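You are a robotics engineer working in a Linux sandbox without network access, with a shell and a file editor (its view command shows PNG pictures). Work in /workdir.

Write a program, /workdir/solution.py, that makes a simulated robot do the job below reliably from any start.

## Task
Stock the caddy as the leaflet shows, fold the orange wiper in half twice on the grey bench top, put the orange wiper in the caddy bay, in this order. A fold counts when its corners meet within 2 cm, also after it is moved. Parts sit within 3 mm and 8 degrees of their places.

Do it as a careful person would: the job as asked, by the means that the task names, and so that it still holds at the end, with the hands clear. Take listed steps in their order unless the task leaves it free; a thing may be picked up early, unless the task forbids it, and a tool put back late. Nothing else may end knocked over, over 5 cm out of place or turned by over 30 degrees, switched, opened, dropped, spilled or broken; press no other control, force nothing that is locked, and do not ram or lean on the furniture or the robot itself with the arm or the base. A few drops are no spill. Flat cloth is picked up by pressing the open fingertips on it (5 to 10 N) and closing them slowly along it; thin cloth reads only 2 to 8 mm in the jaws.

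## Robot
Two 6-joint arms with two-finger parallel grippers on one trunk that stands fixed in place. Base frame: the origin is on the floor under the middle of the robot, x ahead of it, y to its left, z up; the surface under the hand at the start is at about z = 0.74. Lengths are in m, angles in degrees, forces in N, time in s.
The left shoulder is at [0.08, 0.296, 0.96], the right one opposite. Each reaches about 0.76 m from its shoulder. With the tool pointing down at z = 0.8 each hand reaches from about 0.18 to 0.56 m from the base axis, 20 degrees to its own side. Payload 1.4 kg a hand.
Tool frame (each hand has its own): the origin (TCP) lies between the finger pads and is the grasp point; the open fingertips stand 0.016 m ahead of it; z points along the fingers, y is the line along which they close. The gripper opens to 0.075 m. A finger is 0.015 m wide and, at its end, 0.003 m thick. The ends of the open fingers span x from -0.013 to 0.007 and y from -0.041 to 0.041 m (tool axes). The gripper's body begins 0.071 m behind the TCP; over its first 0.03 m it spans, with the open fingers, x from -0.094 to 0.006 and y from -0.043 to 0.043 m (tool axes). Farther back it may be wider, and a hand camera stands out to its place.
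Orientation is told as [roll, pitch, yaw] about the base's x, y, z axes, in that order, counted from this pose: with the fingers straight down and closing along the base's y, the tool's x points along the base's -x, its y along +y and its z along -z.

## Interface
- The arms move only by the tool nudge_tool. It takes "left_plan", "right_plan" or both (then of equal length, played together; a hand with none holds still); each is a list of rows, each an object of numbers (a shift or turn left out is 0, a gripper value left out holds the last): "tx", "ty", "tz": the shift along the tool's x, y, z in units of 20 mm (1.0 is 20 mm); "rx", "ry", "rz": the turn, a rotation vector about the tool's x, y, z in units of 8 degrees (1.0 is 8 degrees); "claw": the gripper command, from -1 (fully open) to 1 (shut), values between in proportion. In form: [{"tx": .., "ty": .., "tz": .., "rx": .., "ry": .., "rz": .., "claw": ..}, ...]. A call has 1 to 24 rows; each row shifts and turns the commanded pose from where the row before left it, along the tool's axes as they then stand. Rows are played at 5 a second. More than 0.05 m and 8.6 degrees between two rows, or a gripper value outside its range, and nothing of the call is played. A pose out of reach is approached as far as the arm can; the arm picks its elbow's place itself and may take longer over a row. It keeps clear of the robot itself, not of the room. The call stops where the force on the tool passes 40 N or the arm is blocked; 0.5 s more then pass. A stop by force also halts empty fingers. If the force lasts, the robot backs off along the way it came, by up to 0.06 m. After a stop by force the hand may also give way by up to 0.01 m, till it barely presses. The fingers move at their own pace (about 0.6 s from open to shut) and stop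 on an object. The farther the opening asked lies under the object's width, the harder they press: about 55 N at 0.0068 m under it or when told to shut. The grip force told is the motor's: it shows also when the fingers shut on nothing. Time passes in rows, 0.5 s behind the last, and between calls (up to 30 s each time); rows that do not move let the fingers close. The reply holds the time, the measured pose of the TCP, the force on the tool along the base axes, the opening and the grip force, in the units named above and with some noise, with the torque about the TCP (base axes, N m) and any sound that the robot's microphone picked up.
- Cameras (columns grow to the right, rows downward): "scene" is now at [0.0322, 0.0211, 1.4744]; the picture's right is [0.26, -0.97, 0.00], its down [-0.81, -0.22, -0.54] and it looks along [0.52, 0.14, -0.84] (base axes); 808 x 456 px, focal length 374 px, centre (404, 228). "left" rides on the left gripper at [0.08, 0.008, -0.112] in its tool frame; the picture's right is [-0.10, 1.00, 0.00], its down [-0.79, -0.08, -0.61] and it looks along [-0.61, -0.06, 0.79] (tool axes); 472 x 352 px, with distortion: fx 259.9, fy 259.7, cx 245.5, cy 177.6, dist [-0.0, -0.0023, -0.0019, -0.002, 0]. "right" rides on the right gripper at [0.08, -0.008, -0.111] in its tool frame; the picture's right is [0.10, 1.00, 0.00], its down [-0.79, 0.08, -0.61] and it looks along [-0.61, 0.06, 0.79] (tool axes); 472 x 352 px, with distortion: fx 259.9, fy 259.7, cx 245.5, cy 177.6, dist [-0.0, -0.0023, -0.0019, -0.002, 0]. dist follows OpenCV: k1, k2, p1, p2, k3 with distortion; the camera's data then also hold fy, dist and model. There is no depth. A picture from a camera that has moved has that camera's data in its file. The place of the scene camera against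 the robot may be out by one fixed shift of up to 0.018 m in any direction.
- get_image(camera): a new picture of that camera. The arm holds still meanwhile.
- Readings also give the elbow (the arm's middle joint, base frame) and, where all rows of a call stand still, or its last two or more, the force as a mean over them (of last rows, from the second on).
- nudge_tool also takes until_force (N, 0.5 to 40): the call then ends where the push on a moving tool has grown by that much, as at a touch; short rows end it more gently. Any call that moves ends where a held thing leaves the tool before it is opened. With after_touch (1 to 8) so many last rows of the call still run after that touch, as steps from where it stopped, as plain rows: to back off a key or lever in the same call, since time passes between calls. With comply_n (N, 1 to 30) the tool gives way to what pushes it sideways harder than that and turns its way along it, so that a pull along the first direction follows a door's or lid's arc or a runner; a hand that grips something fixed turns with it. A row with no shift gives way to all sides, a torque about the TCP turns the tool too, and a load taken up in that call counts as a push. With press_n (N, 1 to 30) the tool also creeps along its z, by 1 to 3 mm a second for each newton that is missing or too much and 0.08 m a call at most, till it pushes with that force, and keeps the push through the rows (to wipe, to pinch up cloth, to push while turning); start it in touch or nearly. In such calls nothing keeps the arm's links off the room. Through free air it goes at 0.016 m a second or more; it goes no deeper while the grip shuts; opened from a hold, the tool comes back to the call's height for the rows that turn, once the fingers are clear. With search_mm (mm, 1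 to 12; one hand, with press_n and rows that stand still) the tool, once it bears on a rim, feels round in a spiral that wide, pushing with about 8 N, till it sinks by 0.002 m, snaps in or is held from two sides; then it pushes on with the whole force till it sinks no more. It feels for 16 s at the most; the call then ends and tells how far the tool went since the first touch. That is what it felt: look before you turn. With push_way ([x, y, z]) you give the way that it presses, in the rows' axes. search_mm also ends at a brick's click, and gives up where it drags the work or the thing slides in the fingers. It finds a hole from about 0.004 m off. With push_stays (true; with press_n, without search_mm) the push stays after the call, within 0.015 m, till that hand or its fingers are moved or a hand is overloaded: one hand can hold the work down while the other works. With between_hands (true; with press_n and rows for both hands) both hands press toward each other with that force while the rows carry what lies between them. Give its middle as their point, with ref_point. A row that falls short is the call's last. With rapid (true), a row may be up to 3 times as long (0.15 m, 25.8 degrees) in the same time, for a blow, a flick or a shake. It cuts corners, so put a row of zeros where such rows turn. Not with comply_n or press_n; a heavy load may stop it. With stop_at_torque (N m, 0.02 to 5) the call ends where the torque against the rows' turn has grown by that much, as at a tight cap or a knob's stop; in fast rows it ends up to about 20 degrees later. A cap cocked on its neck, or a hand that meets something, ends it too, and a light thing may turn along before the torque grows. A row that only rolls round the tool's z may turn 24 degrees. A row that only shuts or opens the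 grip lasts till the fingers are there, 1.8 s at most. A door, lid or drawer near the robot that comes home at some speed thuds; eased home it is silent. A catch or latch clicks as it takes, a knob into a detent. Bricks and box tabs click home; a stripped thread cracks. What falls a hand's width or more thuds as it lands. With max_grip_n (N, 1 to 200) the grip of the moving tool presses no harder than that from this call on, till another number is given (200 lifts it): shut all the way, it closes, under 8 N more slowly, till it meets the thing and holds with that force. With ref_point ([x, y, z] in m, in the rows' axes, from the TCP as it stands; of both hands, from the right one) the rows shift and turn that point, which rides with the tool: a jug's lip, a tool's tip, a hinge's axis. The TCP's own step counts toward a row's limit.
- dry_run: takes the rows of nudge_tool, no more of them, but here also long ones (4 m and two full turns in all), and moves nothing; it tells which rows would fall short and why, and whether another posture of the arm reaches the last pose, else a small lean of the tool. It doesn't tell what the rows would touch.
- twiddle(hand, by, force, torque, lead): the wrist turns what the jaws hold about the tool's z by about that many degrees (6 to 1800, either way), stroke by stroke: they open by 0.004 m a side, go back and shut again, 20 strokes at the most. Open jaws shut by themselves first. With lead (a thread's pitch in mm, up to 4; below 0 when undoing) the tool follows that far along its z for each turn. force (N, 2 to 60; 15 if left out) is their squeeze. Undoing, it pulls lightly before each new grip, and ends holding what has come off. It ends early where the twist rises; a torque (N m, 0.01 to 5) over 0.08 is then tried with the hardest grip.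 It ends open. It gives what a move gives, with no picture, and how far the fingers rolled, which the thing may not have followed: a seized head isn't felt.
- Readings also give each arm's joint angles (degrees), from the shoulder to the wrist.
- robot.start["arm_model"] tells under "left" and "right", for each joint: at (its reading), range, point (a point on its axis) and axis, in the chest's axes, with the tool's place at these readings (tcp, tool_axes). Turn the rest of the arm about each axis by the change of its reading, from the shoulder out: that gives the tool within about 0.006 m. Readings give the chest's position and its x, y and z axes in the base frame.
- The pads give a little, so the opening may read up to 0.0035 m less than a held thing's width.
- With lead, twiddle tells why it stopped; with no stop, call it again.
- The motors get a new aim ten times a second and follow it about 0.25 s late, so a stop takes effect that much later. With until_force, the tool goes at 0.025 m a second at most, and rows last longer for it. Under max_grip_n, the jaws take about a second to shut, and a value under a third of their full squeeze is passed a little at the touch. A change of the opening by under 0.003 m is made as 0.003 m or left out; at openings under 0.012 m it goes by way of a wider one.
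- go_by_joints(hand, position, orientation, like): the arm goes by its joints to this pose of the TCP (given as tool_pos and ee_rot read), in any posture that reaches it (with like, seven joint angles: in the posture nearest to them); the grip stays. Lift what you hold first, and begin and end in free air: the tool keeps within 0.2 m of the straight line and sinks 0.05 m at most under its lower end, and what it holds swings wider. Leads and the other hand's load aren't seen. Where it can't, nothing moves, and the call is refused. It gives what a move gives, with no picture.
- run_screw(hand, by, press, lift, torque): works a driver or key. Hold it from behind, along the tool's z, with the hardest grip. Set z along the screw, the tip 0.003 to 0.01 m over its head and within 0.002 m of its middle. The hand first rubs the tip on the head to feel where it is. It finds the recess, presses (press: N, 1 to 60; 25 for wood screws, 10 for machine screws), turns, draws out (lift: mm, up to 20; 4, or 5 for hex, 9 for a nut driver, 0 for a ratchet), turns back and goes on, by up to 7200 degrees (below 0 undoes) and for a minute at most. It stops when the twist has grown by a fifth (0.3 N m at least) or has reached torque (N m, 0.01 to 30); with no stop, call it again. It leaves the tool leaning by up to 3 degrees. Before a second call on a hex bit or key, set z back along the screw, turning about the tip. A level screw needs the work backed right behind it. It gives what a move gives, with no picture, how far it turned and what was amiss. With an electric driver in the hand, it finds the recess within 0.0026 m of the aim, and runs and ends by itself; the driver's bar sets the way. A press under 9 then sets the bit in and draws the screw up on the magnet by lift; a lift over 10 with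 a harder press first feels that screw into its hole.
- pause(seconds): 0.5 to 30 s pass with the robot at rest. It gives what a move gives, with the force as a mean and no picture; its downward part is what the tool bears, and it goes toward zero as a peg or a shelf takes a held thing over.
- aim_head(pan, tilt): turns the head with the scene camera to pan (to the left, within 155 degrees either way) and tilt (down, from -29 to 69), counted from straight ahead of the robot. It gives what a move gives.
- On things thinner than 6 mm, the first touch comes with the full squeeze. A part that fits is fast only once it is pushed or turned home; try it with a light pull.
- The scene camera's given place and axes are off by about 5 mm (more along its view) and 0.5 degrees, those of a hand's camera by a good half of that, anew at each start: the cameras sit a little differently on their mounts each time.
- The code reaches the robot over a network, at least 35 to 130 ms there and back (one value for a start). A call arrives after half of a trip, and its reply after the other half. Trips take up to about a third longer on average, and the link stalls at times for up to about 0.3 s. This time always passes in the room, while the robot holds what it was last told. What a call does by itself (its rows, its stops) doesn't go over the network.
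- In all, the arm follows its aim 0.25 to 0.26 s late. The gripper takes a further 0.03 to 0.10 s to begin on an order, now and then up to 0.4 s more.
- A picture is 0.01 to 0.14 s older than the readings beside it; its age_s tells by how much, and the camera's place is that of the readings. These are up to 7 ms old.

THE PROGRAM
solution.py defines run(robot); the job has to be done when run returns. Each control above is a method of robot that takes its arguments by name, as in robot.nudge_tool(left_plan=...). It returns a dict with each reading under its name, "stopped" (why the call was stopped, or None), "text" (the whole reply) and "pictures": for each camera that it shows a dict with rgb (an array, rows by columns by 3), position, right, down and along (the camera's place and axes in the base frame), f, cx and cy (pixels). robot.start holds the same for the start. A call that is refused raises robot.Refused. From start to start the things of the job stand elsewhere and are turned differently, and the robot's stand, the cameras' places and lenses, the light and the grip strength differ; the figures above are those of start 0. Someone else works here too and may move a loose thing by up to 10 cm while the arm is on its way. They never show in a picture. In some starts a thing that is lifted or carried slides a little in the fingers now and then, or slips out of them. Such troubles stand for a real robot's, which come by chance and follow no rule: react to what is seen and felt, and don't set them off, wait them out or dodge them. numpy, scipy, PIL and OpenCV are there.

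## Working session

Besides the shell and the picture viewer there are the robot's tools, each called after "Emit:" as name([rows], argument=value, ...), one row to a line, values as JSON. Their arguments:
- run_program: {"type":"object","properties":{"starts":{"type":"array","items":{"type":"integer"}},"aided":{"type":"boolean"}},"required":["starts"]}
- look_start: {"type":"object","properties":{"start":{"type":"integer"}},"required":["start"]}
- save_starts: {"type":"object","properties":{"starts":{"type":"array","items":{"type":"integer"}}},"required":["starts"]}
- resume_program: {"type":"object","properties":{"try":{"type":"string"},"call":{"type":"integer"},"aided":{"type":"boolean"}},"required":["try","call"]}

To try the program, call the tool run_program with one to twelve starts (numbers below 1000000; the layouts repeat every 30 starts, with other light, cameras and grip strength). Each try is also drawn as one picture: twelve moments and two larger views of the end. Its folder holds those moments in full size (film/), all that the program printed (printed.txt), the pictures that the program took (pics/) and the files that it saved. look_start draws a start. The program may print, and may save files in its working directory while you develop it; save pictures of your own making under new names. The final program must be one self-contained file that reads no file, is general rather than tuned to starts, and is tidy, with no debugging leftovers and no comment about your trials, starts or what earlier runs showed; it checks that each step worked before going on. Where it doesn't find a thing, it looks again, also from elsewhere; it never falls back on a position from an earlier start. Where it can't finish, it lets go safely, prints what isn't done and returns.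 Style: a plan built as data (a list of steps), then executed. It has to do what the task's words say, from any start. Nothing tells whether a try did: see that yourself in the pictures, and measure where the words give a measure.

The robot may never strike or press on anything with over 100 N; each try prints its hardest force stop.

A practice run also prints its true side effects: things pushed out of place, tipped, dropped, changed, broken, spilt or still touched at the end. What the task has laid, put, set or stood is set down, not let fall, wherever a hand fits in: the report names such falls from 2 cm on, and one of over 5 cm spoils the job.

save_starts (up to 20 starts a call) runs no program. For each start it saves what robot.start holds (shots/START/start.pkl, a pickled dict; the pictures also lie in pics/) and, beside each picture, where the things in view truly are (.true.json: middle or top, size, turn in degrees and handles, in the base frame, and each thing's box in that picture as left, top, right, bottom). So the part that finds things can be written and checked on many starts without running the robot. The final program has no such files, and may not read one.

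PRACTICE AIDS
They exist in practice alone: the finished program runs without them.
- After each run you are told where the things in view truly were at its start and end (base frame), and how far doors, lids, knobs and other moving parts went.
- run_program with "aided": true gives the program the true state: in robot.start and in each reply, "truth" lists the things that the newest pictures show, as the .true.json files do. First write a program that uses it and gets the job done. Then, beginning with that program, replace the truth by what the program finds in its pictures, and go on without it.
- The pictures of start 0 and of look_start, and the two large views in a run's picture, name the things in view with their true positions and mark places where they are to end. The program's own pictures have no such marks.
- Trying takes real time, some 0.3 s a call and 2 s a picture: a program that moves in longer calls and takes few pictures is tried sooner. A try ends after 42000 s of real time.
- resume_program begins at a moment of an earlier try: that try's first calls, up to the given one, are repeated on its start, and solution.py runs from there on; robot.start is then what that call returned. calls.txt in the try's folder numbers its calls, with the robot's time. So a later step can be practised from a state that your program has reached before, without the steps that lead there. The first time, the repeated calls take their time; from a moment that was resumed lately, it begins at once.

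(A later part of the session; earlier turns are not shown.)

View /workdir/view/v.png

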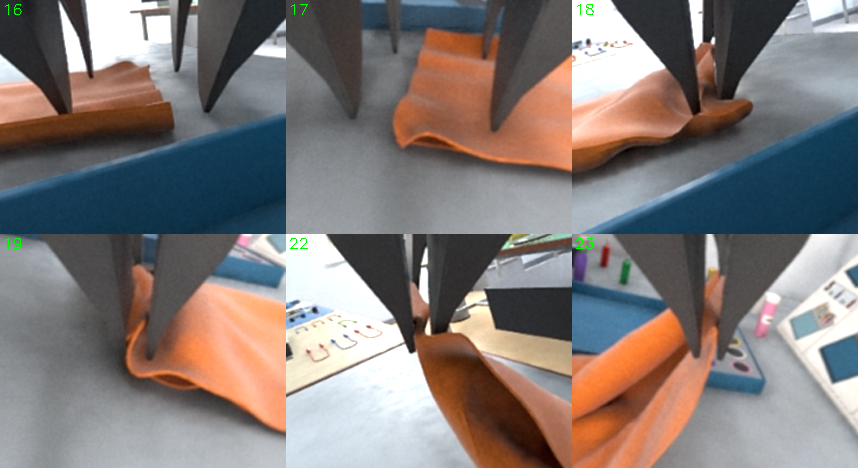

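```bash
cd /workdir/dev && sed -n '180,184p' ../runs/067_start25/calls.txt; cat > c30.py <<'EOF'
def trial(rig,room,o,end,kind,a,b,lean):
    c=mine(_D.truth['orange wiper']['own_corners']); al=unit(at_height((c[0]+c[1]-c[2]-c[3]),0)); ac=np.cross(UP,al)
    ids=[2,3] if end=='near' else [0,1]; inw=al if end=='near' else -al
    p=at_height(c[ids].mean(0),WIPER_Z); diag=unit(inw+ac)
    if kind=='straddle': pinch=Pinch(p+a*diag-0.002*UP,np.cross(UP,diag),b,np.zeros(3),facing=diag if end=='near' else None)
    if kind=='across': pinch=Pinch(p+a*ac+(b-0.013)/2*inw,inw,b+0.013,inw*(b+0.013)/2,2,facing=ac)
    if kind=='diag': pinch=Pinch(p+(b-0.013)/2*diag,diag,b+0.013,diag*(b+0.013)/2,2)
    if kind=='side': pinch=Pinch(p+a*inw+(b-0.013)/2*ac,ac,b+0.013,ac*(b+0.013)/2,2)
    hs=holds_for(room,'right',pinch); h=min(hs,key=lambda h:abs(h.lean-lean)+h.cost*0.1)
    dbg('TRIAL',end,kind,a,b,round(h.heading),h.lean); holds={'right':h}
    hover_over(rig,room,holds,0.03)
    try: holds=close_on(rig,holds)
    except Trouble as e: dbg(e); return
    rig.shift({'right':0.07*UP+0.035*inw},rest=2); rig.look('right'); c1=mine(_D.truth['orange wiper']['own_corners'])
    dbg('RESULT open',rig.arms['right'].opening,'from tip',np.round(np.linalg.norm(c1[ids]-tips(rig)['right'],axis=1),3),'z',c1[ids,2])
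    rig.shift({'right':-0.06*UP-0.035*inw})
    h=holds['right']
    if kind=='straddle':
        rig.move({'right':[shifted(h.resting,0.003*UP)]},step=0.01); rig.look('right')
        rig.shift({'right':0.001*UP},jaws={'right':0.06},rest=3); rig.shift({'right':0.04*UP})
    else: set_down(rig,holds)
    rig.look('right'); c2=mine(_D.truth['orange wiper']['own_corners']); dbg('RESULT moved',np.round(1e3*np.linalg.norm(c2-c,axis=1)),'apart',np.round(1e3*np.linalg.norm(c2[[0,2]]-c2[[1,3]],axis=1)))
def run(robot):
    rig,caddy=dev_setup(robot,park=False); room=dev_room(caddy)
    o=survey(rig,'strip')
    for t in TRIALS: trial(rig,room,o,*t)
EOF
(echo "TRIALS=[('near','straddle',0.03,0.075,35),('far','straddle',0.024,0.07,20),('near','straddle',0.024,0.07,10),('far','across',0.03,0.046,30),('near','across',0.03,0.046,35)]"; cat c30.py) > e.py; python3 build.py e.py 25
```

```text
180 323.4 s nudge_tool
181 328.9 s nudge_tool
182 329.0 s get_image
183 335.9 s nudge_tool
184 336.0 s get_image
```

Emit:
resume_program(try="067_start25", call=181, aided=true)

```text
start 25: the program ran to its end; ended at 447 s after 94 calls; force stops 1, the hardest at 40 N; side effects: none; picture: runs/068_start25/film.png
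truly, at the start (base frame, m): oil bottle middle [0.507, 0.265, 0.784], turned -85.0 degrees; spirit bottle middle [0.41, 0.229, 0.778], turned -69.0 degrees; grease pot middle [0.462, 0.385, 0.764], turned 4.0 degrees; polish bottle middle [0.58, 0.252, 0.774], turned -128.0 degrees; swab tube middle [0.555, 0.142, 0.78], turned 46.0 degrees; brass brush middle [0.453, 0.217, 0.781], turned -90.0 degrees; go gauge middle [0.301, 0.254, 0.773], turned -85.0 degrees; loupe middle [0.197, 0.29, 0.761], turned 62.0 degrees; no-go gauge middle [0.254, 0.328, 0.773], turned -67.0 degrees; bristle brush middle [0.225, 0.215, 0.781], turned -93.0 degrees; orange wiper middle [0.373, -0.197, 0.763], its own corners [[0.375, -0.222, 0.741], [0.304, -0.263, 0.741], [0.411, -0.177, 0.748], [0.425, -0.092, 0.741]], 23% lying open; grey bench top top [0.498, -0.16, 0.74], turned -90.0 degrees; caddy bay top [0.298, 0.055, 0.744], turned -90.0 degrees; care caddy middle [0.348, 0.055, 0.752], turned -90.0 degrees; leaflet middle [0.707, -0.02, 0.873], turned -88.0 degrees
truly, at the end (base frame, m): oil bottle middle [0.507, 0.265, 0.784], turned -85.0 degrees; spirit bottle middle [0.41, 0.229, 0.778], turned -69.0 degrees; grease pot middle [0.462, 0.385, 0.764], turned 4.0 degrees; polish bottle middle [0.58, 0.252, 0.774], turned -128.0 degrees; swab tube middle [0.555, 0.142, 0.78], turned 46.0 degrees; brass brush middle [0.453, 0.217, 0.781], turned -90.0 degrees; go gauge middle [0.301, 0.254, 0.773], turned -85.0 degrees; loupe middle [0.197, 0.29, 0.761], turned 62.0 degrees; no-go gauge middle [0.254, 0.328, 0.773], turned -67.0 degrees; bristle brush middle [0.225, 0.215, 0.781], turned -93.0 degrees; orange wiper middle [0.396, -0.231, 0.749], its own corners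 [[0.476, -0.325, 0.741], [0.505, -0.298, 0.741], [0.272, -0.248, 0.741], [0.264, -0.241, 0.741]], 41% lying open; grey bench top top [0.498, -0.16, 0.74], turned -90.0 degrees; caddy bay top [0.298, 0.055, 0.744], turned -90.0 degrees; care caddy middle [0.348, 0.055, 0.752], turned -90.0 degrees; leaflet middle [0.707, -0.02, 0.873], turned -88.0 degrees
```

```bash
cd /workdir/dev; grep "TRIAL\|RESULT\|rror\|catch\|touch" ../runs/068_start25/log.txt | sed 's/array//g' | cut -c1-200; python3 crop.py 068_start25 $(ls ../runs/068_start25/v*_right.pkl | sed 's/.*\/v0*//; s/_.*//' | paste -sd,) 1.0 5
```

```text
[103s c1 t328.9] TRIAL near straddle 0.03 0.075 28 20
[109s c6 t336.8] touch {'right': (([-1.4, -2.2, 33.8]), ([-0.3,  0.5,  0.5]))}
[114s c14 t342.9] RESULT open 0.0659 from tip [0.137 0.137] z [0.741 0.741]
[118s c20 t347.8] RESULT moved [0. 0. 0. 0.] apart [10.  4.]
[118s c20 t347.8] TRIAL far straddle 0.024 0.07 -62 20
[127s c25 t358.1] touch {'right': (([-2. , -0.4, -0.8]), ([ 0.9,  0.8, 10. ]))}
[151s c31 t365.8] RESULT open 0.0035 from tip [0.026 0.026] z [0.833 0.824]
[162s c37 t370.4] RESULT moved [16.  7. 16. 23.] apart [12. 11.]
[162s c37 t370.4] TRIAL near straddle 0.024 0.07 30 10
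[171s c42 t380.9] touch {'right': (([-2.3, -0.5, -0.3]), ([-0.5,  0.2, 10.5]))}
[199s c48 t390.8] RESULT open 0.0038 from tip [0.028 0.028] z [0.849 0.859]
[212s c54 t395.7] RESULT moved [31.  6. 12. 15.] apart [17. 14.]
[212s c54 t395.7] TRIAL far across 0.03 0.046 72 30
[221s c58 t403.9] touch {'right': (([-1.8, -0.2, -2.7]), ([-1.6, -0.5,  4.7]))}
[246s c64 t411.5] RESULT open 0.0038 from tip [0.05  0.018] z [0.842 0.83 ]
[257s c67 t415.1] touch {'right': (([ 2.5, -1.5,  0.2]), ([-1.5, -0.2,  2.1]))}
[270s c72 t420.2] RESULT moved [38. 23.  4.  3.] apart [39. 16.]
[270s c72 t420.2] TRIAL near across 0.03 0.046 73 35
[282s c77 t428.1] touch {'right': (([-5.5, -2.6, -2.6]), ([-0.8, -0.9,  5.8]))}
[308s c84 t436.4] RESULT open 0.0038 from tip [0.034 0.028] z [0.831 0.846]
[323s c89 t441.9] touch {'right': (([-1.8, -0.9, -1.4]), ([-0.5,  0.1,  1.9]))}
[336s c94 t447.1] RESULT moved [ 0.  2. 16. 18.] apart [40. 11.]
```

View /workdir/view/v.png

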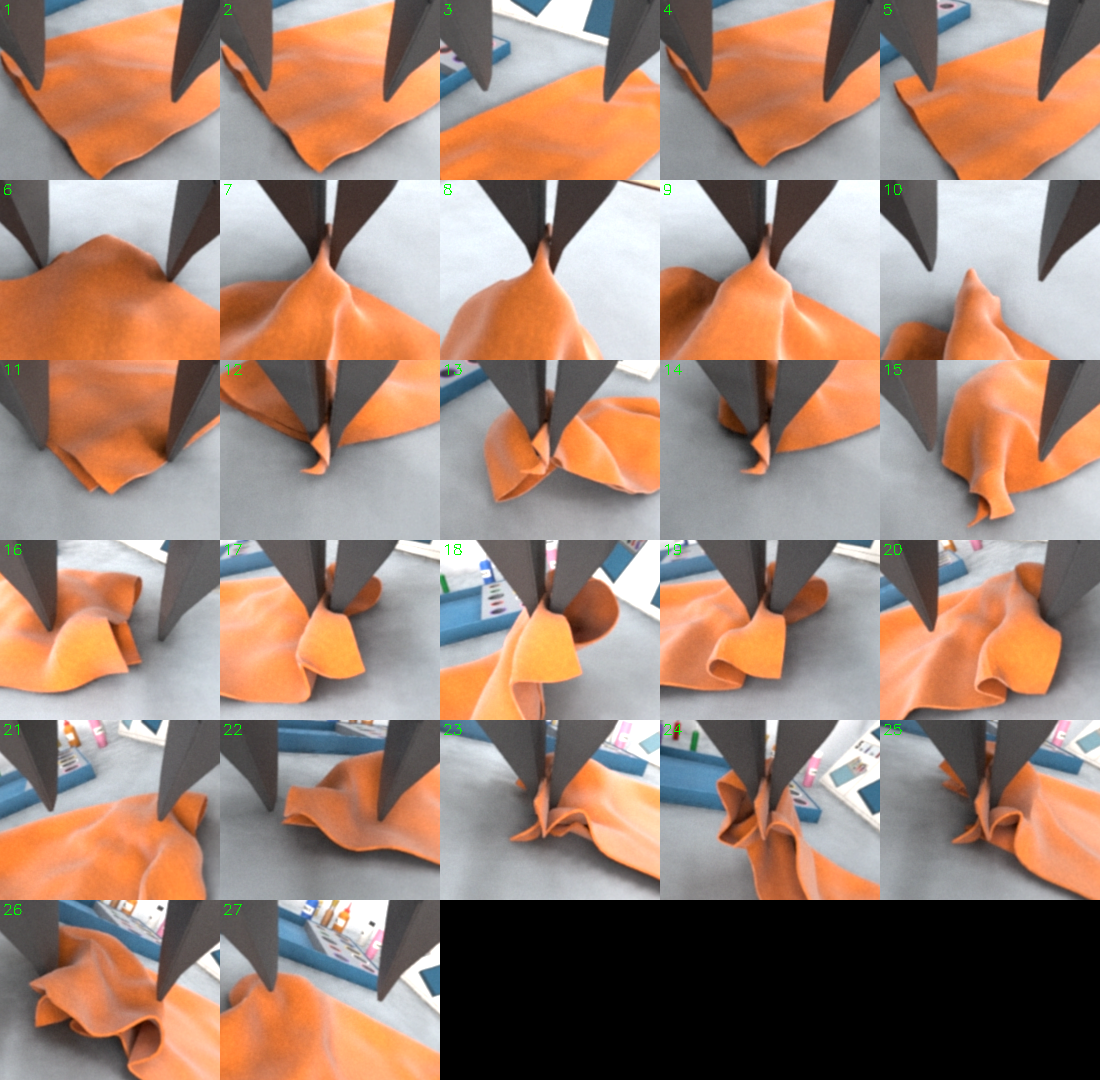

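```bash
cd /workdir/dev; head -8 ../runs/068_start25/moves.txt | cut -c1-330; grep -n "track\|chosen" ../runs/068_start25/log.txt | head -3
```

```text
c2 t333.7 right at [ 0.2829 -0.2139  0.7914] off [-1.4 -1.8  4.1] [ 0.07 -1.52  0.21  1.16  0.46 -0.01] F [0.2 0.3 1.5] open 0.0751 {} None []
c3 t334.4 right at [ 0.2827 -0.2139  0.7914] off [-1.1 -2.9 25.2] [-0.21 -7.17 -1.44  8.47  0.45 -0.03] F [-0.1  0.3 -0.3] open 0.0751 {} None ["right hand out of reach, approached as far as the arm can: row 1 (row 1: the arm would meet the robot's body; short by 0.017 m and 1.0 degrees)"]
c4 t335.2 right at [ 0.2826 -0.2136  0.7913] off [-1.2 -2.6 25.1] [-0.21 -7.15 -1.43  8.44  0.32 -0.1 ] F [0.2 0.1 0.4] open 0.0751 {} None ["right hand out of reach, approached as far as the arm can: row 1 (row 1: the arm would meet the robot's body; short by 0.02 m and 1.0 degrees)"]
c5 t336.0 right at [ 0.2825 -0.2137  0.7913] off [-1.5 -2.3 25.1] [-0.12 -7.17 -1.41  8.44  0.33 -0.09] F [1.2 0.1 0.2] open 0.0751 {} None ["right hand out of reach, approached as far as the arm can: row 1 (row 1: the arm would meet the robot's body; short by 0.02 m and 1.0 degrees)"]
c6 t336.8 right at [ 0.2825 -0.2137  0.7912] off [-1.4 -2.4 34.1] [-0.15 -9.77 -1.96 11.59  0.32 -0.11] F [-0.3  0.5  0.5] open 0.0751 {} None ["right hand out of reach, approached as far as the arm can: row 1 (row 1: the arm would meet the robot's body; short by 0.033 m and 1.0 degrees)"]
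c8 t338.2 right at [ 0.2809 -0.2148  0.7889] off [-2.  -0.4  1.4] [ 0.45 -0.41 -0.23  1.17  0.6   0.35] F [0.2 0.3 0.2] open 0.0721 {} None ["right hand out of reach, approached as far as the arm can: row 1 (row 1: the arm would meet the robot's body; short by 0.031 m and 5.0 degrees)"]
c9 t339.5 right at [ 0.2807 -0.2145  0.7889] off [-1.6 -1.4  1.4] [ 0.13 -0.42 -0.21  1.17  0.47  0.29] F [-0.4 -0.5  0.8] open 0.0691 {} None ["right hand out of reach, approached as far as the arm can: row 1 (row 1: the arm would meet the robot's body; short by 0.029 m and 5.0 degrees)"]
c10 t340.3 right at [ 0.2802 -0.2148  0.7887] off [-2.5 -0.6  1.2] [ 0.39 -0.41 -0.18  1.23  0.51  0.37] F [0.1 0.  0.9] open 0.0659 {} None ["right hand out of reach, approached as far as the arm can: row 1 (row 1: the arm would meet the robot's body; short by 0.028 m and 5.0 degrees)"]
6:[104s c1 t328.9] track right 9 21.2
13:[118s c20 t347.8] track right 9 0.6
20:[162s c37 t370.4] track right 9 0.0
```

```bash
cd /workdir/dev && grep -v "None \[" ../runs/068_start25/moves.txt | cut -c1-330; grep -h "robot's body" ../runs/0[45]*/moves.txt ../runs/06[0-7]*/moves.txt | cut -c1-60,150-330 | head -12; cat > t1.py <<'EOF'
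from lib import *
for p in [tool_pose([0.2827,-0.2139,0.7914],28,20)]:
    m,r=balls_at('right',p,0.075); d=box_distance(m,*TRUNK)-r; i=np.argsort(d)[:4]; print(d[i],m[i],r[i])
EOF
python3 t1.py; python3 -c "
import pickle;s=pickle.load(open('../shots/0/start.pkl','rb'));print({k:(type(v).__name__) for k,v in s.items()});print(s['arm_model'].keys())"
```

```text
c79 t432.0 right at [ 0.3023 -0.23    0.7583] off [-7.2  2.7  1.2] [ 0.72 -1.45  1.1   0.46 -0.05  1.2 ] F [-0.7 -1.   1.8] open 0.0038 {} stopped in row 17 (right hand): the force on the tool passed its limit at 40 N (the readings are from after the stop); the commanded pose is now the measured one ['stops so far: 1, the hardes
[0.0024 0.0312 0.0436 0.0602] [[ 0.1814 -0.2768  0.8726]
 [ 0.1992 -0.2628  0.8818]
 [ 0.2116 -0.2562  0.8869]
 [ 0.2282 -0.2474  0.8937]] [0.019 0.008 0.008 0.008]
{'stopped': 'NoneType', 'text': 'str', 'time': 'float', 'left_tool_pos': 'list', 'left_ee_rot': 'list', 'left_contact_force': 'list', 'left_ft_torque': 'list', 'left_opening': 'float', 'left_grip_force': 'float', 'left_joint angles': 'list', 'left_elbow': 'list', 'right_tool_pos': 'list', 'right_ee_rot': 'list', 'right_contact_force': 'list', 'right_ft_torque': 'list', 'right_opening': 'float', 'right_grip_force': 'float', 'right_joint angles': 'list', 'right_elbow': 'list', 'chest position': 'list', 'chest axes': 'list', 'head pan, tilt': 'list', 'pictures': 'dict', 'arm_model': 'dict'}
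dict_keys(['left', 'right'])
```

```bash
cd /workdir/dev && cp src/62_handling.py old_62b.py && cp src/66_folding.py old_66b.py && python3 - <<'EOF'
s=open('src/40_room.py').read().replace("(0.16, 0.44, 0.94)","(0.166, 0.44, 0.94)"); open('src/40_room.py','w').write(s)
s=open('src/62_handling.py').read()
a=s.index('PLEAT_OPENING, CLIP_DEPTH'); b=s.index('def taking')
s=s[:a]+'''PLEAT_OPENING = 0.040
PLY, EMPTY = 0.002, 0.0005


@dataclass
class Pinch:
    """A grip on flat cloth: the place between the open fingertips and the way from the first to the second.

    Fingertips that stand on the cloth draw its top ply into a pleat; on the bench astride a corner they
    gather all plies. The second finger stays put over the last stretch, twice as long as draw.
    facing, if given, tells which way round the hand has to stand.
    """

    place: np.ndarray
    way: np.ndarray
    opening: float = PLEAT_OPENING
    draw: float = 0.0
    facing: np.ndarray = None
    cost: float = 0.0

    def at(self, opening):
        return self.place + self.way * max(self.draw - opening / 2, 0)

    def moved(self, motion):
        turn = motion[:3, :3]
        return replace(self, place=carry(motion, self.place), way=turn @ self.way,
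                       facing=None if self.facing is None else turn @ self.facing)


@dataclass
class Hold:
    """A pinch and the hand's heading and lean for it."""

    pinch: Pinch
    heading: float
    lean: float
    cost: float = 0.0

    @property
    def axes(self):
        return tool_axes(self.heading, self.lean)

    def pose(self, opening=FULL_OPENING):
        return at_tip(self.pinch.at(opening), self.axes)

    def moved(self, motion):
        return replace(self, pinch=self.pinch.moved(motion), heading=self.heading + heading_of(motion[:3, 0]))


'''+s[b:]
s=s.replace("hold.resting[:3, :3]","hold.axes").replace("hold.resting","hold.pose(0)")
a=s.index('def best_holds'); b=s.index('def holds_for_move')
s=s[:a]+'''def best_holds(room, pinches, beside=None):
    """The cheapest holds, out of several pinches for each hand, that keep the arms apart; and their cost.

    beside holds the balls of the other arm if only one hand is to take hold.
    """
    options = [sorted((hold for pinch in some for hold in holds_for(room, hand, pinch)), key=lambda hold: hold.cost)[:40]
               for hand, some in pinches.items()]
    options = [[(hold, balls_at(hand, hold.pose(0), hold.pinch.opening - 2 * hold.pinch.draw)) for hold in some]
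               for hand, some in zip(pinches, options)]
    best, least = None, 200
    for holds, balls in (zip(*each) for each in product(*options)):
        cost = sum(hold.cost for hold in holds)
        if cost < least and (beside or len(holds) == 2):
            cost += crowding(balls_apart(balls[0], beside or balls[1]) - 0.012, 0.025)
        if cost < least:
            best, least = dict(zip(pinches, holds)), cost
    return best, least


def choose_holds(room, pinches, beside=None):
    holds, cost = best_holds(room, pinches, beside)
    if holds is None:
        raise Trouble("the hands cannot take the wiper where it lies")
    dbg('chosen', round(cost, 1), [(round(h.heading), h.lean, h.pinch.place[:2]) for h in holds.values()])  #dbg
    return holds


'''+s[b:]
s=s.replace('''{hand: 4.0 if hold.pinch.plies else 7.0 for hand, hold in holds.items()}''','''{hand: 7.0 if hold.pinch.place[2] > BENCH_Z + PLY / 2 else 4.5 for hand, hold in holds.items()}''')
s=s.replace('''hold.pose(1 - each / hold.pinch.opening), misses''','''hold.pose(each), misses''')
s=s.replace('''[weights[hand] * (min(0.55, 30 * each) * unit(hold.pinch.draw) - UP) for each in openings[hand]]
                  for''','''[weights[hand] * ((each < 2 * hold.pinch.draw + 0.004) * min(0.55, 30 * each) * hold.pinch.way - UP)
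                         for each in openings[hand]] for''')
s=s.replace('''-(hold.pinch.way + UP * abs(hold.pose(0)[2, 1])) * each / 2)
                   for each in openings[hand]] for hand, hold in holds.items()}''','''-hold.pinch.way * each / 2) for each in openings[hand]]
            for hand, hold in holds.items()}''')
s=s.replace("def close_on(rig, holds):","def close_on(rig, holds, lift=0.025):").replace("dict.fromkeys(holds, 0.025 * UP), step=0.013","dict.fromkeys(holds, lift * UP), step=lift / 1.9")
open('src/62_handling.py','w').write(s)

s=open('src/64_spreading.py').read()
s=s.replace("hold.resting[:3, :3]","hold.axes").replace("tip_of(hold.resting)","hold.pinch.at(0)").replace("hold.pinch.place + hold.pinch.draw","hold.pinch.at(0)")
s=s.replace("way, PLEAT_OPENING, draw, cost=","way, draw=PLEAT_OPENING / 2, cost=")
open('src/64_spreading.py','w').write(s)

s=open('src/66_folding.py').read()
s=s.replace("CLIP_INSET, PLEAT_INSET = 0.014, 0.028","PLEAT_INSET = 0.028")
a=s.index('# Where a held corner'); b=s.index('@dataclass\nclass Hem')
s=s[:a]+'''# How far along its diagonal the fingers gather a corner, and how much of each hem that takes up.
GATHER, GATHERED = 0.024, 0.028
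# Where a gathered corner passes while folding: how far ahead of the corner to fold onto, and how high.
HANGING = 0.095, 0.29
DRAWING = (0.09, 0.255), (0.06, 0.225), (0.02, 0.195), (-0.035, 0.18), (-0.09, 0.18)
TURNING = (-0.12, 0.162), (-0.149, 0.137), (-0.149, 0.122), (-0.115, 0.105), (-0.08, 0.08), (-0.045, 0.05)
LANDING = (-0.02, 0.03), (0, 0.014)


'''+s[b:]
a=s.index('    def onto(self'); b=s.index('    def seen_in')
s=s[:a]+'''    def astride(self, hand, depth=GATHER):
        """The pinch that gathers all plies of a corner."""
        along, inward = self.ways[hand]
        diagonal = unit(along + inward)
        return Pinch(at_height(self.corners[hand] + depth * diagonal, BENCH_Z), unit(along - inward), 0.074, depth, diagonal)

    def held(self, hand, up=0.0):
        """The pinch in which a gathered corner lies in its place, with the hem straight."""
        along, inward = self.ways[hand]
        return Pinch(self.corners[hand] + GATHERED * along + up * UP, inward, 0.03, facing=along)

    def holds(self, room, up):
        return choose_holds(room, {hand: [self.held(hand, up)] for hand in SIDE})

    def track(self, stations):
        return {hand: [self.held(hand, up).place - ahead * self.inward for ahead, up in stations] for hand in SIDE}

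'''+s[b:]
a=s.index('@dataclass\nclass HeldHem'); b=s.index('def folding_corner')
s=s[:a]+'''def take_hem(rig, room, hem):
    """Gather the corners of a hem, one after the other, and turn the hands to face each other."""
    facing = hem.holds(room, 0.015)
    for hand in ("right", "left"):
        beside = balls_at(other(hand), rig.arms[other(hand)].pose, rig.arms[other(hand)].opening)
        hover_over(rig, room, choose_holds(room, {hand: [hem.astride(hand)]}, beside), 0.04)
        seen, shown = hem.seen_in([rig.look(hand)], 0.03, [hand])
        if not shown:
            raise Trouble("a corner of the wiper is not where it was")
        close_on(rig, choose_holds(room, {hand: [seen.astride(hand)]}, beside), 0.012)
        lead_wiper(rig, room, {hand: line(tips(rig)[hand], facing[hand].pinch.place, 3)}, {hand: facing[hand].axes})


def fold_in_half(rig, room, hem, goal):
    """Lift the cloth by a hem, draw its lower half onto the bench up to a goal and lay the hem on it."""
    axes = {hand: hold.axes for hand, hold in goal.holds(room, 0.006).items()}
    take_hem(rig, room, hem)
    carry_wiper(rig, room, {hand: track[0] for hand, track in goal.track([HANGING]).items()}, axes)
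    rig.look('scene'); W('hanging')  #dbg
    lead_wiper(rig, room, goal.track(DRAWING), axes)
    goal = goal.target_in(rig.look_round(), 0.10)
    W('top')  #dbg
    lead_wiper(rig, room, goal.track(TURNING), axes)
    with suppress(Trouble):
        goal = goal.target_in(rig.look_round(), 0.04)
    holds = goal.holds(room, 2 * PLY)
    lead_wiper(rig, room, goal.track(LANDING), {hand: hold.axes for hand, hold in holds.items()}, step=0.015)
    set_down(rig, holds)
    park(rig, room)
    return goal


'''+s[b:]
s=s.replace("def seen_in(self, views, within):","def seen_in(self, views, within, hands=SIDE):")
s=s.replace('''        for hand, expected in self.ways.items():
            seen =''','''        for hand, expected in ((hand, self.ways[hand]) for hand in hands):
            seen =''')
a=s.index('def folding_corner'); b=s.index('def fold_first')
s=s[:a]+'''def end_at(corner):
    """The near end of the folded wiper with this left corner."""
    return Hem.straight({"left": corner, "right": corner + HALF_SIDE * level(AHEAD - 90)}, level(AHEAD))


def folding_corner(room):
    """Where the near left corner of the folded wiper is to lie, so that the hands have most room."""
    def cost(corner):
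        crease = {hand: [Pinch(corner + (HALF_SIDE - side * (HALF_SIDE - PLEAT_INSET)) * level(AHEAD), level(AHEAD - 90))]
                  for hand, side in SIDE.items()}
        grips = [crease, {hand: [end_at(corner).held(hand)] for hand in SIDE}, *({hand: [end_at(corner).astride(hand)]} for hand in SIDE)]
        dbg('corner', corner, [round(best_holds(room, each)[1], 1) for each in grips])  #dbg
        return sum(best_holds(room, each)[1] for each in grips)
    first = np.array([max(room.front + 0.08, 0.32), working_corner(room)[1] - 0.02, WIPER_Z])
    return min((first + [back, 0, 0] for back in (0, 0.02, 0.04)), key=cost)


'''+s[b:]
s=s.replace("PLEAT_INSET * along, inward, PLEAT_OPENING, np.zeros(3))","PLEAT_INSET * along, inward)")
a=s.index('def fold_second')
s=s[:a]+'''def fold_second(rig, room, outline):
    corner = np.array([max(room.front + 0.08, 0.36), working_corner(room)[1] - 0.02, WIPER_Z])
    fold_in_half(rig, room, hem_toward(outline, AHEAD + 180), end_at(corner))
'''
open('src/66_folding.py','w').write(s)
EOF
python3 build.py c29.py 25; cat > t1.py <<'EOF'
from lib import *
import lib
for cx,cy in [(.348,.055),(.398,.105),(.448,.105),(.498,.055),(.498,.155)]:
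  room=dev_room(pose_of([cx,cy,0])); print('caddy',cx,cy); c=folding_corner(room); hem=end_at(c)
  f=hem.holds(room,0.015); choose_holds(room,{'right':[hem.astride('right')]})
  try: choose_holds(room,{'left':[hem.astride('left')]},balls_at('right',f['right'].pose(0),0.004))
  except Trouble as e: print(e)
EOF
python3 t1.py | sed 's/np.float64//g; s/array//g'
```

```text
caddy 0.348 0.055
corner [ 0.32  -0.105  0.742] [(1.9), (8.0), (0.2), (0.0)]
corner [ 0.34  -0.105  0.742] [(25.7), (9.0), (0.4), (0.0)]
corner [ 0.36  -0.105  0.742] [200, 200, (0.4), (0.0)]
chosen 6.3 [(-110, 40, ([ 0.3104, -0.1313])), (70, 45, ([ 0.2796, -0.2159]))]
chosen 0.0 [(25, 0, ([ 0.2918, -0.2321]))]
chosen 6.7 [(-65, 45, ([ 0.3301, -0.1268]))]
caddy 0.398 0.105
corner [ 0.32  -0.055  0.742] [(1.8), (6.2), (0.0), (0.0)]
corner [ 0.34  -0.055  0.742] [(2.5), (6.3), (0.0), (0.0)]
corner [ 0.36  -0.055  0.742] [(3.5), (6.4), (0.2), (0.0)]
chosen 6.2 [(-110, 40, ([ 0.3104, -0.0813])), (70, 45, ([ 0.2796, -0.1659]))]
chosen 0.0 [(25, 0, ([ 0.2918, -0.1821]))]
chosen 21.5 [(-65, 40, ([ 0.3301, -0.0768]))]
caddy 0.448 0.105
corner [ 0.338 -0.055  0.742] [(2.5), (6.3), (0.0), (0.0)]
corner [ 0.358 -0.055  0.742] [(3.5), (6.4), (0.0), (0.0)]
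corner [ 0.378 -0.055  0.742] [(4.6), (6.5), (0.2), (0.0)]
chosen 6.3 [(-110, 40, ([ 0.3284, -0.0813])), (70, 45, ([ 0.2976, -0.1659]))]
chosen 0.0 [(25, 0, ([ 0.3098, -0.1821]))]
chosen 21.1 [(-65, 40, ([ 0.3481, -0.0768]))]
caddy 0.498 0.055
corner [ 0.388 -0.105  0.742] [(4.7), (6.6), (0.6), (0.0)]
corner [ 0.408 -0.105  0.742] [(6.4), (6.6), (1.0), (0.0)]
corner [ 0.428 -0.105  0.742] [(11.5), (6.7), (1.0), (0.0)]
chosen 6.6 [(-110, 40, ([ 0.3784, -0.1313])), (70, 45, ([ 0.3476, -0.2159]))]
chosen 0.0 [(25, 0, ([ 0.3598, -0.2321]))]
chosen 21.1 [(-65, 40, ([ 0.3981, -0.1268]))]
caddy 0.498 0.155
corner [ 0.388 -0.02   0.742] [(5.7), (7.4), (0.0), (0.0)]
corner [ 0.408 -0.02   0.742] [(7.1), (7.5), (0.2), (0.0)]
corner [ 0.428 -0.02   0.742] [(16.5), (7.6), (0.4), (0.0)]
chosen 6.5 [(-110, 40, ([ 0.3784, -0.0463])), (70, 45, ([ 0.3476, -0.1309]))]
chosen 0.0 [(25, 0, ([ 0.3598, -0.1471]))]
chosen 21.1 [(-65, 40, ([ 0.3981, -0.0418]))]
```

```bash
cd /workdir/dev && python3 - <<'EOF'
s=open('src/66_folding.py').read()
s=s.replace('''    facing = hem.holds(room, 0.015)
''','')
s=s.replace('''        lead_wiper(rig, room, {hand: line(tips(rig)[hand], facing[hand].pinch.place, 3)}, {hand: facing[hand].axes})
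''','''        held = seen.held(hand, 0.018)
        lead_wiper(rig, room, {hand: line(tips(rig)[hand], held.place, 3)}, {hand: tool_axes(heading_of(held.facing), 52)})
        rig.look(hand); rig.look('scene'); W('taken')  #dbg
''')
open('src/66_folding.py','w').write(s)
EOF
python3 build.py c29.py 25
```

```text
(no output)
```

Emit:
resume_program(try="063_start25", call=154, aided=true)

```text
start 25: the program ran to its end; ended at 326 s after 29 calls; force stops 0; side effects: none; picture: runs/069_start25/film.png
truly, at the start (base frame, m): oil bottle middle [0.507, 0.265, 0.784], turned -85.0 degrees; spirit bottle middle [0.41, 0.229, 0.778], turned -69.0 degrees; grease pot middle [0.462, 0.385, 0.764], turned 4.0 degrees; polish bottle middle [0.58, 0.252, 0.774], turned -128.0 degrees; swab tube middle [0.555, 0.142, 0.78], turned 46.0 degrees; brass brush middle [0.453, 0.217, 0.781], turned -90.0 degrees; go gauge middle [0.301, 0.254, 0.773], turned -85.0 degrees; loupe middle [0.197, 0.29, 0.761], turned 62.0 degrees; no-go gauge middle [0.254, 0.328, 0.773], turned -67.0 degrees; bristle brush middle [0.225, 0.215, 0.781], turned -93.0 degrees; orange wiper middle [0.373, -0.197, 0.763], its own corners [[0.375, -0.222, 0.741], [0.304, -0.263, 0.741], [0.411, -0.177, 0.748], [0.425, -0.092, 0.741]], 23% lying open; grey bench top top [0.498, -0.16, 0.74], turned -90.0 degrees; caddy bay top [0.298, 0.055, 0.744], turned -90.0 degrees; care caddy middle [0.348, 0.055, 0.752], turned -90.0 degrees; leaflet middle [0.707, -0.02, 0.873], turned -88.0 degrees
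truly, at the end (base frame, m): oil bottle middle [0.507, 0.265, 0.784], turned -85.0 degrees; spirit bottle middle [0.41, 0.229, 0.778], turned -69.0 degrees; grease pot middle [0.462, 0.385, 0.764], turned 4.0 degrees; polish bottle middle [0.58, 0.252, 0.774], turned -128.0 degrees; swab tube middle [0.555, 0.142, 0.78], turned 46.0 degrees; brass brush middle [0.453, 0.217, 0.781], turned -90.0 degrees; go gauge middle [0.301, 0.254, 0.773], turned -85.0 degrees; loupe middle [0.197, 0.29, 0.761], turned 62.0 degrees; no-go gauge middle [0.254, 0.328, 0.773], turned -67.0 degrees; bristle brush middle [0.225, 0.215, 0.781], turned -93.0 degrees; orange wiper middle [0.44, -0.208, 0.744], its own corners [[0.553, -0.324, 0.741], [0.559, -0.312, 0.745], [0.281, -0.223, 0.741], [0.283, -0.225, 0.741]], 49% lying open; grey bench top top [0.498, -0.16, 0.74], turned -90.0 degrees; caddy bay top [0.298, 0.055, 0.744], turned -90.0 degrees
```

```bash
cd /workdir/dev && X='] tips\|seen\|] corner\|ways round' ./L.sh 069_start25 6 0.7 12
```

```text
[c1 t280.3] # flat 0.0843
[c1 t280.3] wiper # flat [[0.274, -0.385, 0.741], [0.548, -0.372, 0.741], [0.534, -0.081, 0.744], [0.257, -0.104, 0.741]] 0.97 0.759 sides [0.282 0.274 0.291 0.278]
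[c1 t280.3] # flat fold1 err [0.2743 0.278 ] all 0.4
[c1 t280.3] misfit [0.2697 0.2947 0.2999 0.2963] 0.0058 -0.01 0.0137
[c1 t280.3] chosen 2.0 [(-20, 25, ([ 0.3448, -0.1144])), (-20, 20, ([ 0.5695, -0.1962]))]
[c1 t280.3] chosen 2.1 [(-85, 20, ([ 0.3882, -0.1145])), (-85, 0, ([ 0.4094, -0.3526]))]
[c4 t287.1] off right [0.0014 0.0021 0.    ]
[c8 t293.2] touch {'left': (([ 0.7,  1.9, -0.4]), ([-0.8,  2.2,  8.6])), 'right': (([-3.4,  0.1, -1.8]), ([ 0.5, -0.3,  7.4]))}
[c13 t298.8] closed [0.0022, 0.0022]
[c13 t298.8] wiper closed [[0.272, -0.384, 0.741], [0.534, -0.371, 0.741], [0.516, -0.078, 0.745], [0.263, -0.098, 0.741]] 0.9 0.757 sides [0.286 0.262 0.294 0.254]
[c14 t300.2] chosen 1.7 [(-20, 25, ([ 0.3434, -0.113 ])), (-20, 15, ([ 0.5667, -0.1971]))]
[c16 t306.3] wiper hanging [[0.535, -0.365, 0.767], [0.539, -0.358, 0.769], [0.274, -0.25, 0.759], [0.273, -0.259, 0.77]] 0.11 0.913 sides [0.283 0.008 0.286 0.014]
[c21 t314.8] touch {'left': (([ 0.5,  0.6, -0.5]), ([0.5, 0.4, 3.2])), 'right': (([-4.8, -0.9, -2. ]), ([-1.2,  1.1,  2.9]))}
[c23 t314.8] wiper placed [[0.553, -0.323, 0.741], [0.558, -0.313, 0.744], [0.281, -0.223, 0.741], [0.282, -0.225, 0.741]] 0.46 0.765 sides [0.288 0.012 0.291 0.002]
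[c23 t314.8] placed fold1 err [0.0116 0.0022] all 0.2913
[c26 t317.8] wiper opened [[0.553, -0.324, 0.741], [0.558, -0.312, 0.745], [0.281, -0.223, 0.741], [0.283, -0.225, 0.741]] 0.47 0.765 sides [0.288 0.014 0.291 0.003]
[c26 t317.8] opened fold1 err [0.0136 0.0028] all 0.291
[c29 t325.5] # strip 0.0428
[c29 t325.5] wiper # strip [[0.553, -0.324, 0.741], [0.559, -0.312, 0.745], [0.281, -0.223, 0.741], [0.283, -0.225, 0.741]] 0.49 0.767 sides [0.288 0.014 0.292 0.003]
[c29 t325.5] # strip fold1 err [0.014  0.0028] all 0.2919
[c29 t325.5] misfit [0.2987 0.1393 0.3002 0.1467] 0.0065 -0.0089 0.0028
[c29 t325.5] misfit 0.00818230692699834
[c29 t325.5] ot))
         ~~~~^^^^^^^^^^^^
  File "solution.py", line 2017, in run
    fold_second(rig,room,o); o=survey(rig,'square'); dbg('misfit',o.misfit(HALF_SIDE,HALF_SIDE))
  File "solution.py", line 1945, in fold_second
    fold_in_half(rig, room, hem_toward(outline, AHEAD + 180), end_at(corner))
  File "solution.py", line 1882, in fold_in_half
    axes = {hand: hold.axes for hand, hold in goal.holds(room, 0.006).items()}
                                              ~~~~~~~~~~^^^^^^^^^^^^^
  File "solution.py", line 1837, in holds
    return choose_holds(room, {hand: [self.held(hand, up)] for hand in SIDE})
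  File "solution.py", line 1534, in choose_holds
    raise Trouble("the hands cannot take the wiper where it lies")
<run_path>.Trouble: the hands cannot take the wiper where it lies
```

View /workdir/view/v.png

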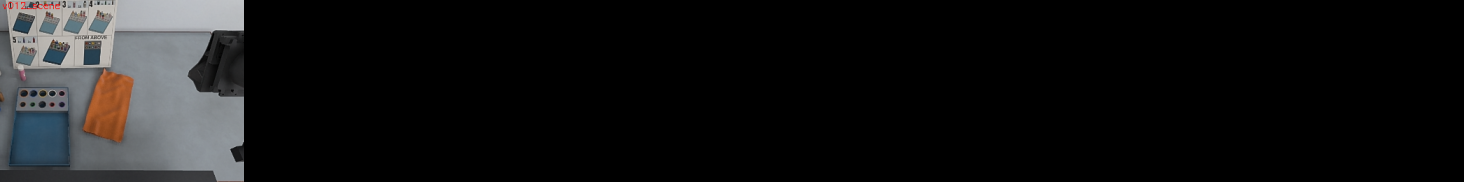

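```bash
cd /workdir/dev && python3 - <<'EOF'
s=open('src/66_folding.py').read()
a=s.index('# The heading that lies'); b=s.index('# How far along its')
s=s[:a]+s[b:]
a=s.index('def end_at'); b=s.index('def fold_first')
s=s[:a]+'''def folding_end(room, with_crease):
    """Where the near end of the folded wiper leaves the hands most room, also along its long crease if asked."""
    ends, costs = [], []
    for heading, back, aside in product((0, -10, -20, -30), (0, 0.025), (0.02, 0.05)):
        across = HALF_SIDE * level(heading - 90)
        corner = np.array([max(room.front + 0.03, 0.285) + back - across[0], working_corner(room)[1] - aside, WIPER_Z])
        end = Hem.straight({"left": corner, "right": corner + across}, level(heading))
        waiting = balls_at("right", end.waiting("right"), 0.004)
        grips = [({hand: [end.held(hand)] for hand in SIDE},), ({"right": [end.astride("right")]},),
                 ({"left": [end.astride("left")]}, waiting)]
        if with_crease:
            grips.append(({hand: [Pinch(corner + (HALF_SIDE - side * (HALF_SIDE - PLEAT_INSET)) * level(heading), unit(across))]
                           for hand, side in SIDE.items()},))
        ends.append(end)
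        costs.append(sum(best_holds(room, *each)[1] for each in grips) + 50 * (back + aside))
    dbg('end', np.round(costs), ends[np.argmin(costs)].corners)  #dbg
    return ends[np.argmin(costs)]


'''+s[b:]
s=s.replace('''    def holds(self, room, up):''','''    def waiting(self, hand):
        """The pose of a hand that holds its corner just off the bench and leans out of the other's way."""
        return at_tip(self.held(hand, 0.018).place, tool_axes(heading_of(self.ways[hand][0]), 52))

    def holds(self, room, up):''')
s=s.replace('''        held = seen.held(hand, 0.018)
        lead_wiper(rig, room, {hand: line(tips(rig)[hand], held.place, 3)}, {hand: tool_axes(heading_of(held.facing), 52)})
''','''        waiting = seen.waiting(hand)
        lead_wiper(rig, room, {hand: line(tips(rig)[hand], tip_of(waiting), 3)}, {hand: waiting[:3, :3]})
''')
s=s.replace('''    middle = folding_corner(room) + HALF_SIDE * level(AHEAD) + PLY * UP
    motion = taking(crease.middle, AHEAD - 90 - heading_of(crease.inward), middle)
''','''    end = folding_end(room, True)
    across, ahead = end.ways["left"]
    motion = taking(crease.middle, heading_of(across) - heading_of(crease.inward), end.corners["left"] + HALF_SIDE * ahead + PLY * UP)
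''')
s=s.replace("level(AHEAD + 90), 0.135)","-across, 0.135)")
a=s.index('def fold_second')
s=s[:a]+'''def fold_second(rig, room, outline):
    fold_in_half(rig, room, hem_toward(outline, 165), folding_end(room, False))
'''
open('src/66_folding.py','w').write(s)
EOF
python3 build.py c29.py 25; cat > t1.py <<'EOF'
from lib import *
import lib,time
for cx,cy in [(.348,.055),(.398,.105),(.448,.105),(.498,.055),(.498,.155)]:
  room=dev_room(pose_of([cx,cy,0])); print('caddy',cx,cy); t=time.time(); folding_end(room,True); print(time.time()-t); folding_end(room,False)
EOF
python3 t1.py | sed 's/np.float64//g; s/array//g'
cat > c31.py <<'EOF'
def run(robot):
    rig,caddy=dev_setup(robot,park=False); room=dev_room(caddy)
    o=survey(rig,'strip'); dbg('misfit',o.misfit(WIPER_SIDE,HALF_SIDE))
    fold_second(rig,room,o); o=survey(rig,'square'); dbg('misfit',o.misfit(HALF_SIDE,HALF_SIDE))
EOF
python3 build.py c31.py 25; tail -2 ../runs/069_start25/calls.txt
```

```text
caddy 0.348 0.055
end [216.  36.  29.  33.  18.  21. 217. 220.  27.  31. 405. 241. 231.  41. 405. 237.] {'left': ([ 0.3104, -0.105 ,  0.742 ]), 'right': ([ 0.285 , -0.2488,  0.742 ])}
1.382209062576294
end [ 16.  19.  17.  20.  15.  18.  17.  20.  12.  18. 205.  41. 204.  34. 205.  37.] {'left': ([ 0.3349, -0.105 ,  0.742 ]), 'right': ([ 0.285 , -0.2422,  0.742 ])}
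caddy 0.398 0.105
end [216. 219.  22.  27.  17.  21.  20.  23.  17.  20.  15.  22.  16.  22.  41.  26.] {'left': ([ 0.3599, -0.055 ,  0.742 ]), 'right': ([ 0.31  , -0.1922,  0.742 ])}
1.551269292831421
end [16. 19. 12. 15. 15. 18. 16. 19. 15. 18. 12. 19. 14. 20. 38. 24.] {'left': ([ 0.3599, -0.055 ,  0.742 ]), 'right': ([ 0.31  , -0.1922,  0.742 ])}
caddy 0.448 0.105
end [217. 218.  20.  24.  14.  17.  16.  19.  17.  20.  20.  22.  17.  22.  15.  22.] {'left': ([ 0.3134, -0.055 ,  0.742 ]), 'right': ([ 0.288 , -0.1988,  0.742 ])}
1.5220766067504883
end [17. 18. 14. 15. 10. 14. 12. 15. 14. 18. 16. 19. 15. 20. 12. 20.] {'left': ([ 0.3134, -0.055 ,  0.742 ]), 'right': ([ 0.288 , -0.1988,  0.742 ])}
caddy 0.498 0.055
end [ 21.  25.  26.  30.  16.  19.  24.  27.  19.  23.  26.  30.  19. 214. 214. 218.] {'left': ([ 0.3634, -0.105 ,  0.742 ]), 'right': ([ 0.338 , -0.2488,  0.742 ])}
1.396737813949585
end [ 13.  15.  14.  16.  11.  14.  12.  16.  15.  18.  16.  20.  15. 210. 205. 211.] {'left': ([ 0.3634, -0.105 ,  0.742 ]), 'right': ([ 0.338 , -0.2488,  0.742 ])}
caddy 0.498 0.155
end [23. 21. 41. 32. 17. 19. 26. 27. 21. 22. 25. 30. 22. 22. 31. 26.] {'left': ([ 0.3634, -0.02  ,  0.742 ]), 'right': ([ 0.338 , -0.1638,  0.742 ])}
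1.5173640251159668
end [12. 14. 14. 15. 11. 14. 12. 15. 15. 18. 17. 19. 17. 18. 14. 19.] {'left': ([ 0.3634, -0.02  ,  0.742 ]), 'right': ([ 0.338 , -0.1638,  0.742 ])}
182 325.5 s nudge_tool
183 325.6 s get_image
```

Emit:
resume_program(try="069_start25", call=182, aided=true)

```text
start 25: the program ran to its end; ended at 350 s after 14 calls; force stops 0; side effects: press wiper is still touched; picture: runs/070_start25/film.png
truly, at the start (base frame, m): oil bottle middle [0.507, 0.265, 0.784], turned -85.0 degrees; spirit bottle middle [0.41, 0.229, 0.778], turned -69.0 degrees; grease pot middle [0.462, 0.385, 0.764], turned 4.0 degrees; polish bottle middle [0.58, 0.252, 0.774], turned -128.0 degrees; swab tube middle [0.555, 0.142, 0.78], turned 46.0 degrees; brass brush middle [0.453, 0.217, 0.781], turned -90.0 degrees; go gauge middle [0.301, 0.254, 0.773], turned -85.0 degrees; loupe middle [0.197, 0.29, 0.761], turned 62.0 degrees; no-go gauge middle [0.254, 0.328, 0.773], turned -67.0 degrees; bristle brush middle [0.225, 0.215, 0.781], turned -93.0 degrees; orange wiper middle [0.373, -0.197, 0.763], its own corners [[0.375, -0.222, 0.741], [0.304, -0.263, 0.741], [0.411, -0.177, 0.748], [0.425, -0.092, 0.741]], 23% lying open; grey bench top top [0.498, -0.16, 0.74], turned -90.0 degrees; caddy bay top [0.298, 0.055, 0.744], turned -90.0 degrees; care caddy middle [0.348, 0.055, 0.752], turned -90.0 degrees; leaflet middle [0.707, -0.02, 0.873], turned -88.0 degrees
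truly, at the end (base frame, m): polish bottle middle [0.58, 0.252, 0.774], turned -128.0 degrees; swab tube middle [0.555, 0.142, 0.78], turned 46.0 degrees; go gauge middle [0.301, 0.254, 0.773], turned -85.0 degrees; loupe middle [0.197, 0.29, 0.761], turned 62.0 degrees; no-go gauge middle [0.254, 0.328, 0.773], turned -67.0 degrees; bristle brush middle [0.225, 0.215, 0.781], turned -93.0 degrees; orange wiper middle [0.393, -0.198, 0.753], its own corners [[0.476, -0.326, 0.741], [0.5, -0.308, 0.746], [0.271, -0.218, 0.757], [0.277, -0.218, 0.775]], 44% lying open; grey bench top top [0.498, -0.16, 0.74], turned -90.0 degrees; caddy bay top [0.298, 0.055, 0.744], turned -90.0 degrees; care caddy middle [0.348, 0.055, 0.752], turned -90.0 degrees; leaflet middle [0.707, -0.02, 0.873], turned -88.0 degrees
```

```bash
cd /workdir/dev && X='] tips\|seen\|] corner\|ways round' ./L.sh 070_start25 6 0.7
```

```text
[c1 t325.5] # strip 0.0428
[c1 t325.5] wiper # strip [[0.553, -0.324, 0.741], [0.559, -0.312, 0.745], [0.281, -0.223, 0.741], [0.283, -0.225, 0.741]] 0.49 0.767 sides [0.288 0.014 0.292 0.003]
[c1 t325.5] # strip fold1 err [0.014  0.0028] all 0.2919
[c1 t325.5] misfit [0.2987 0.1394 0.3002 0.1467] 0.0065 -0.0089 0.0028
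[c1 t325.5] misfit 0.008216214750046469
[c1 t325.5] end [ 16.  19.  17.  20.  15.  18.  17.  20.  12.  18. 205.  41. 204.  34. 205.  36.] {'left': ([ 0.3349, -0.1054,  0.742 ]), 'right': ([ 0.285 , -0.2426,  0.742 ])}
[c1 t325.5] chosen 6.4 [(-110, 40, ([ 0.3254, -0.1317])), (70, 45, ([ 0.2946, -0.2163]))]
[c1 t325.5] chosen 0.0 [(27, 0, ([ 0.2969, -0.218 ]))]
[c3 t331.3] hem {'left': ([ 0.3218, -0.0896,  0.742 ]), 'right': ([ 0.2784, -0.2231,  0.742 ])} ['right']
[c3 t331.3] chosen 0.0 [(25, 0, ([ 0.3001, -0.2129]))]
[c5 t334.2] touch {'right': (([-1.3, -0.1,  1.2]), ([ 0.2, -0.6,  7.8]))}
[c8 t340.0] closed [0.0046]
[c8 t340.0] wiper closed [[0.502, -0.335, 0.741], [0.526, -0.319, 0.747], [0.272, -0.195, 0.761], [0.288, -0.195, 0.768]] 0.45 0.77 sides [0.257 0.029 0.283 0.017]
[c12 t344.7] wiper taken [[0.476, -0.326, 0.741], [0.5, -0.308, 0.746], [0.271, -0.218, 0.757], [0.277, -0.218, 0.775]] 0.44 0.795 sides [0.229 0.03  0.246 0.019]
[c12 t344.7] chosen 3.2 [(-63, 45, ([ 0.3325, -0.111 ]))]
[c14 t350.2] hem {'left': ([ 0.3218, -0.0896,  0.742 ]), 'right': ([ 0.2754, -0.2288,  0.742 ])} []
[c14 t350.2] Traceback (most recent call last):
  File "solution.py", line 2024, in run
    try: _run(Rec(robot))
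         ~~~~^^^^^^^^^^^^
  File "solution.py", line 2020, in run
    fold_second(rig,room,o); o=survey(rig,'square'); dbg('misfit',o.misfit(HALF_SIDE,HALF_SIDE))
  File "solution.py", line 1949, in fold_second
    fold_in_half(rig, room, hem_toward(outline, 165), folding_end(room, False))
  File "solution.py", line 1885, in fold_in_half
    take_hem(rig, room, hem)
  File "solution.py", line 1875, in take_hem
    raise Trouble("a corner of the wiper is not where it was")
<run_path>.Trouble: a corner of the wiper is not where it was
```

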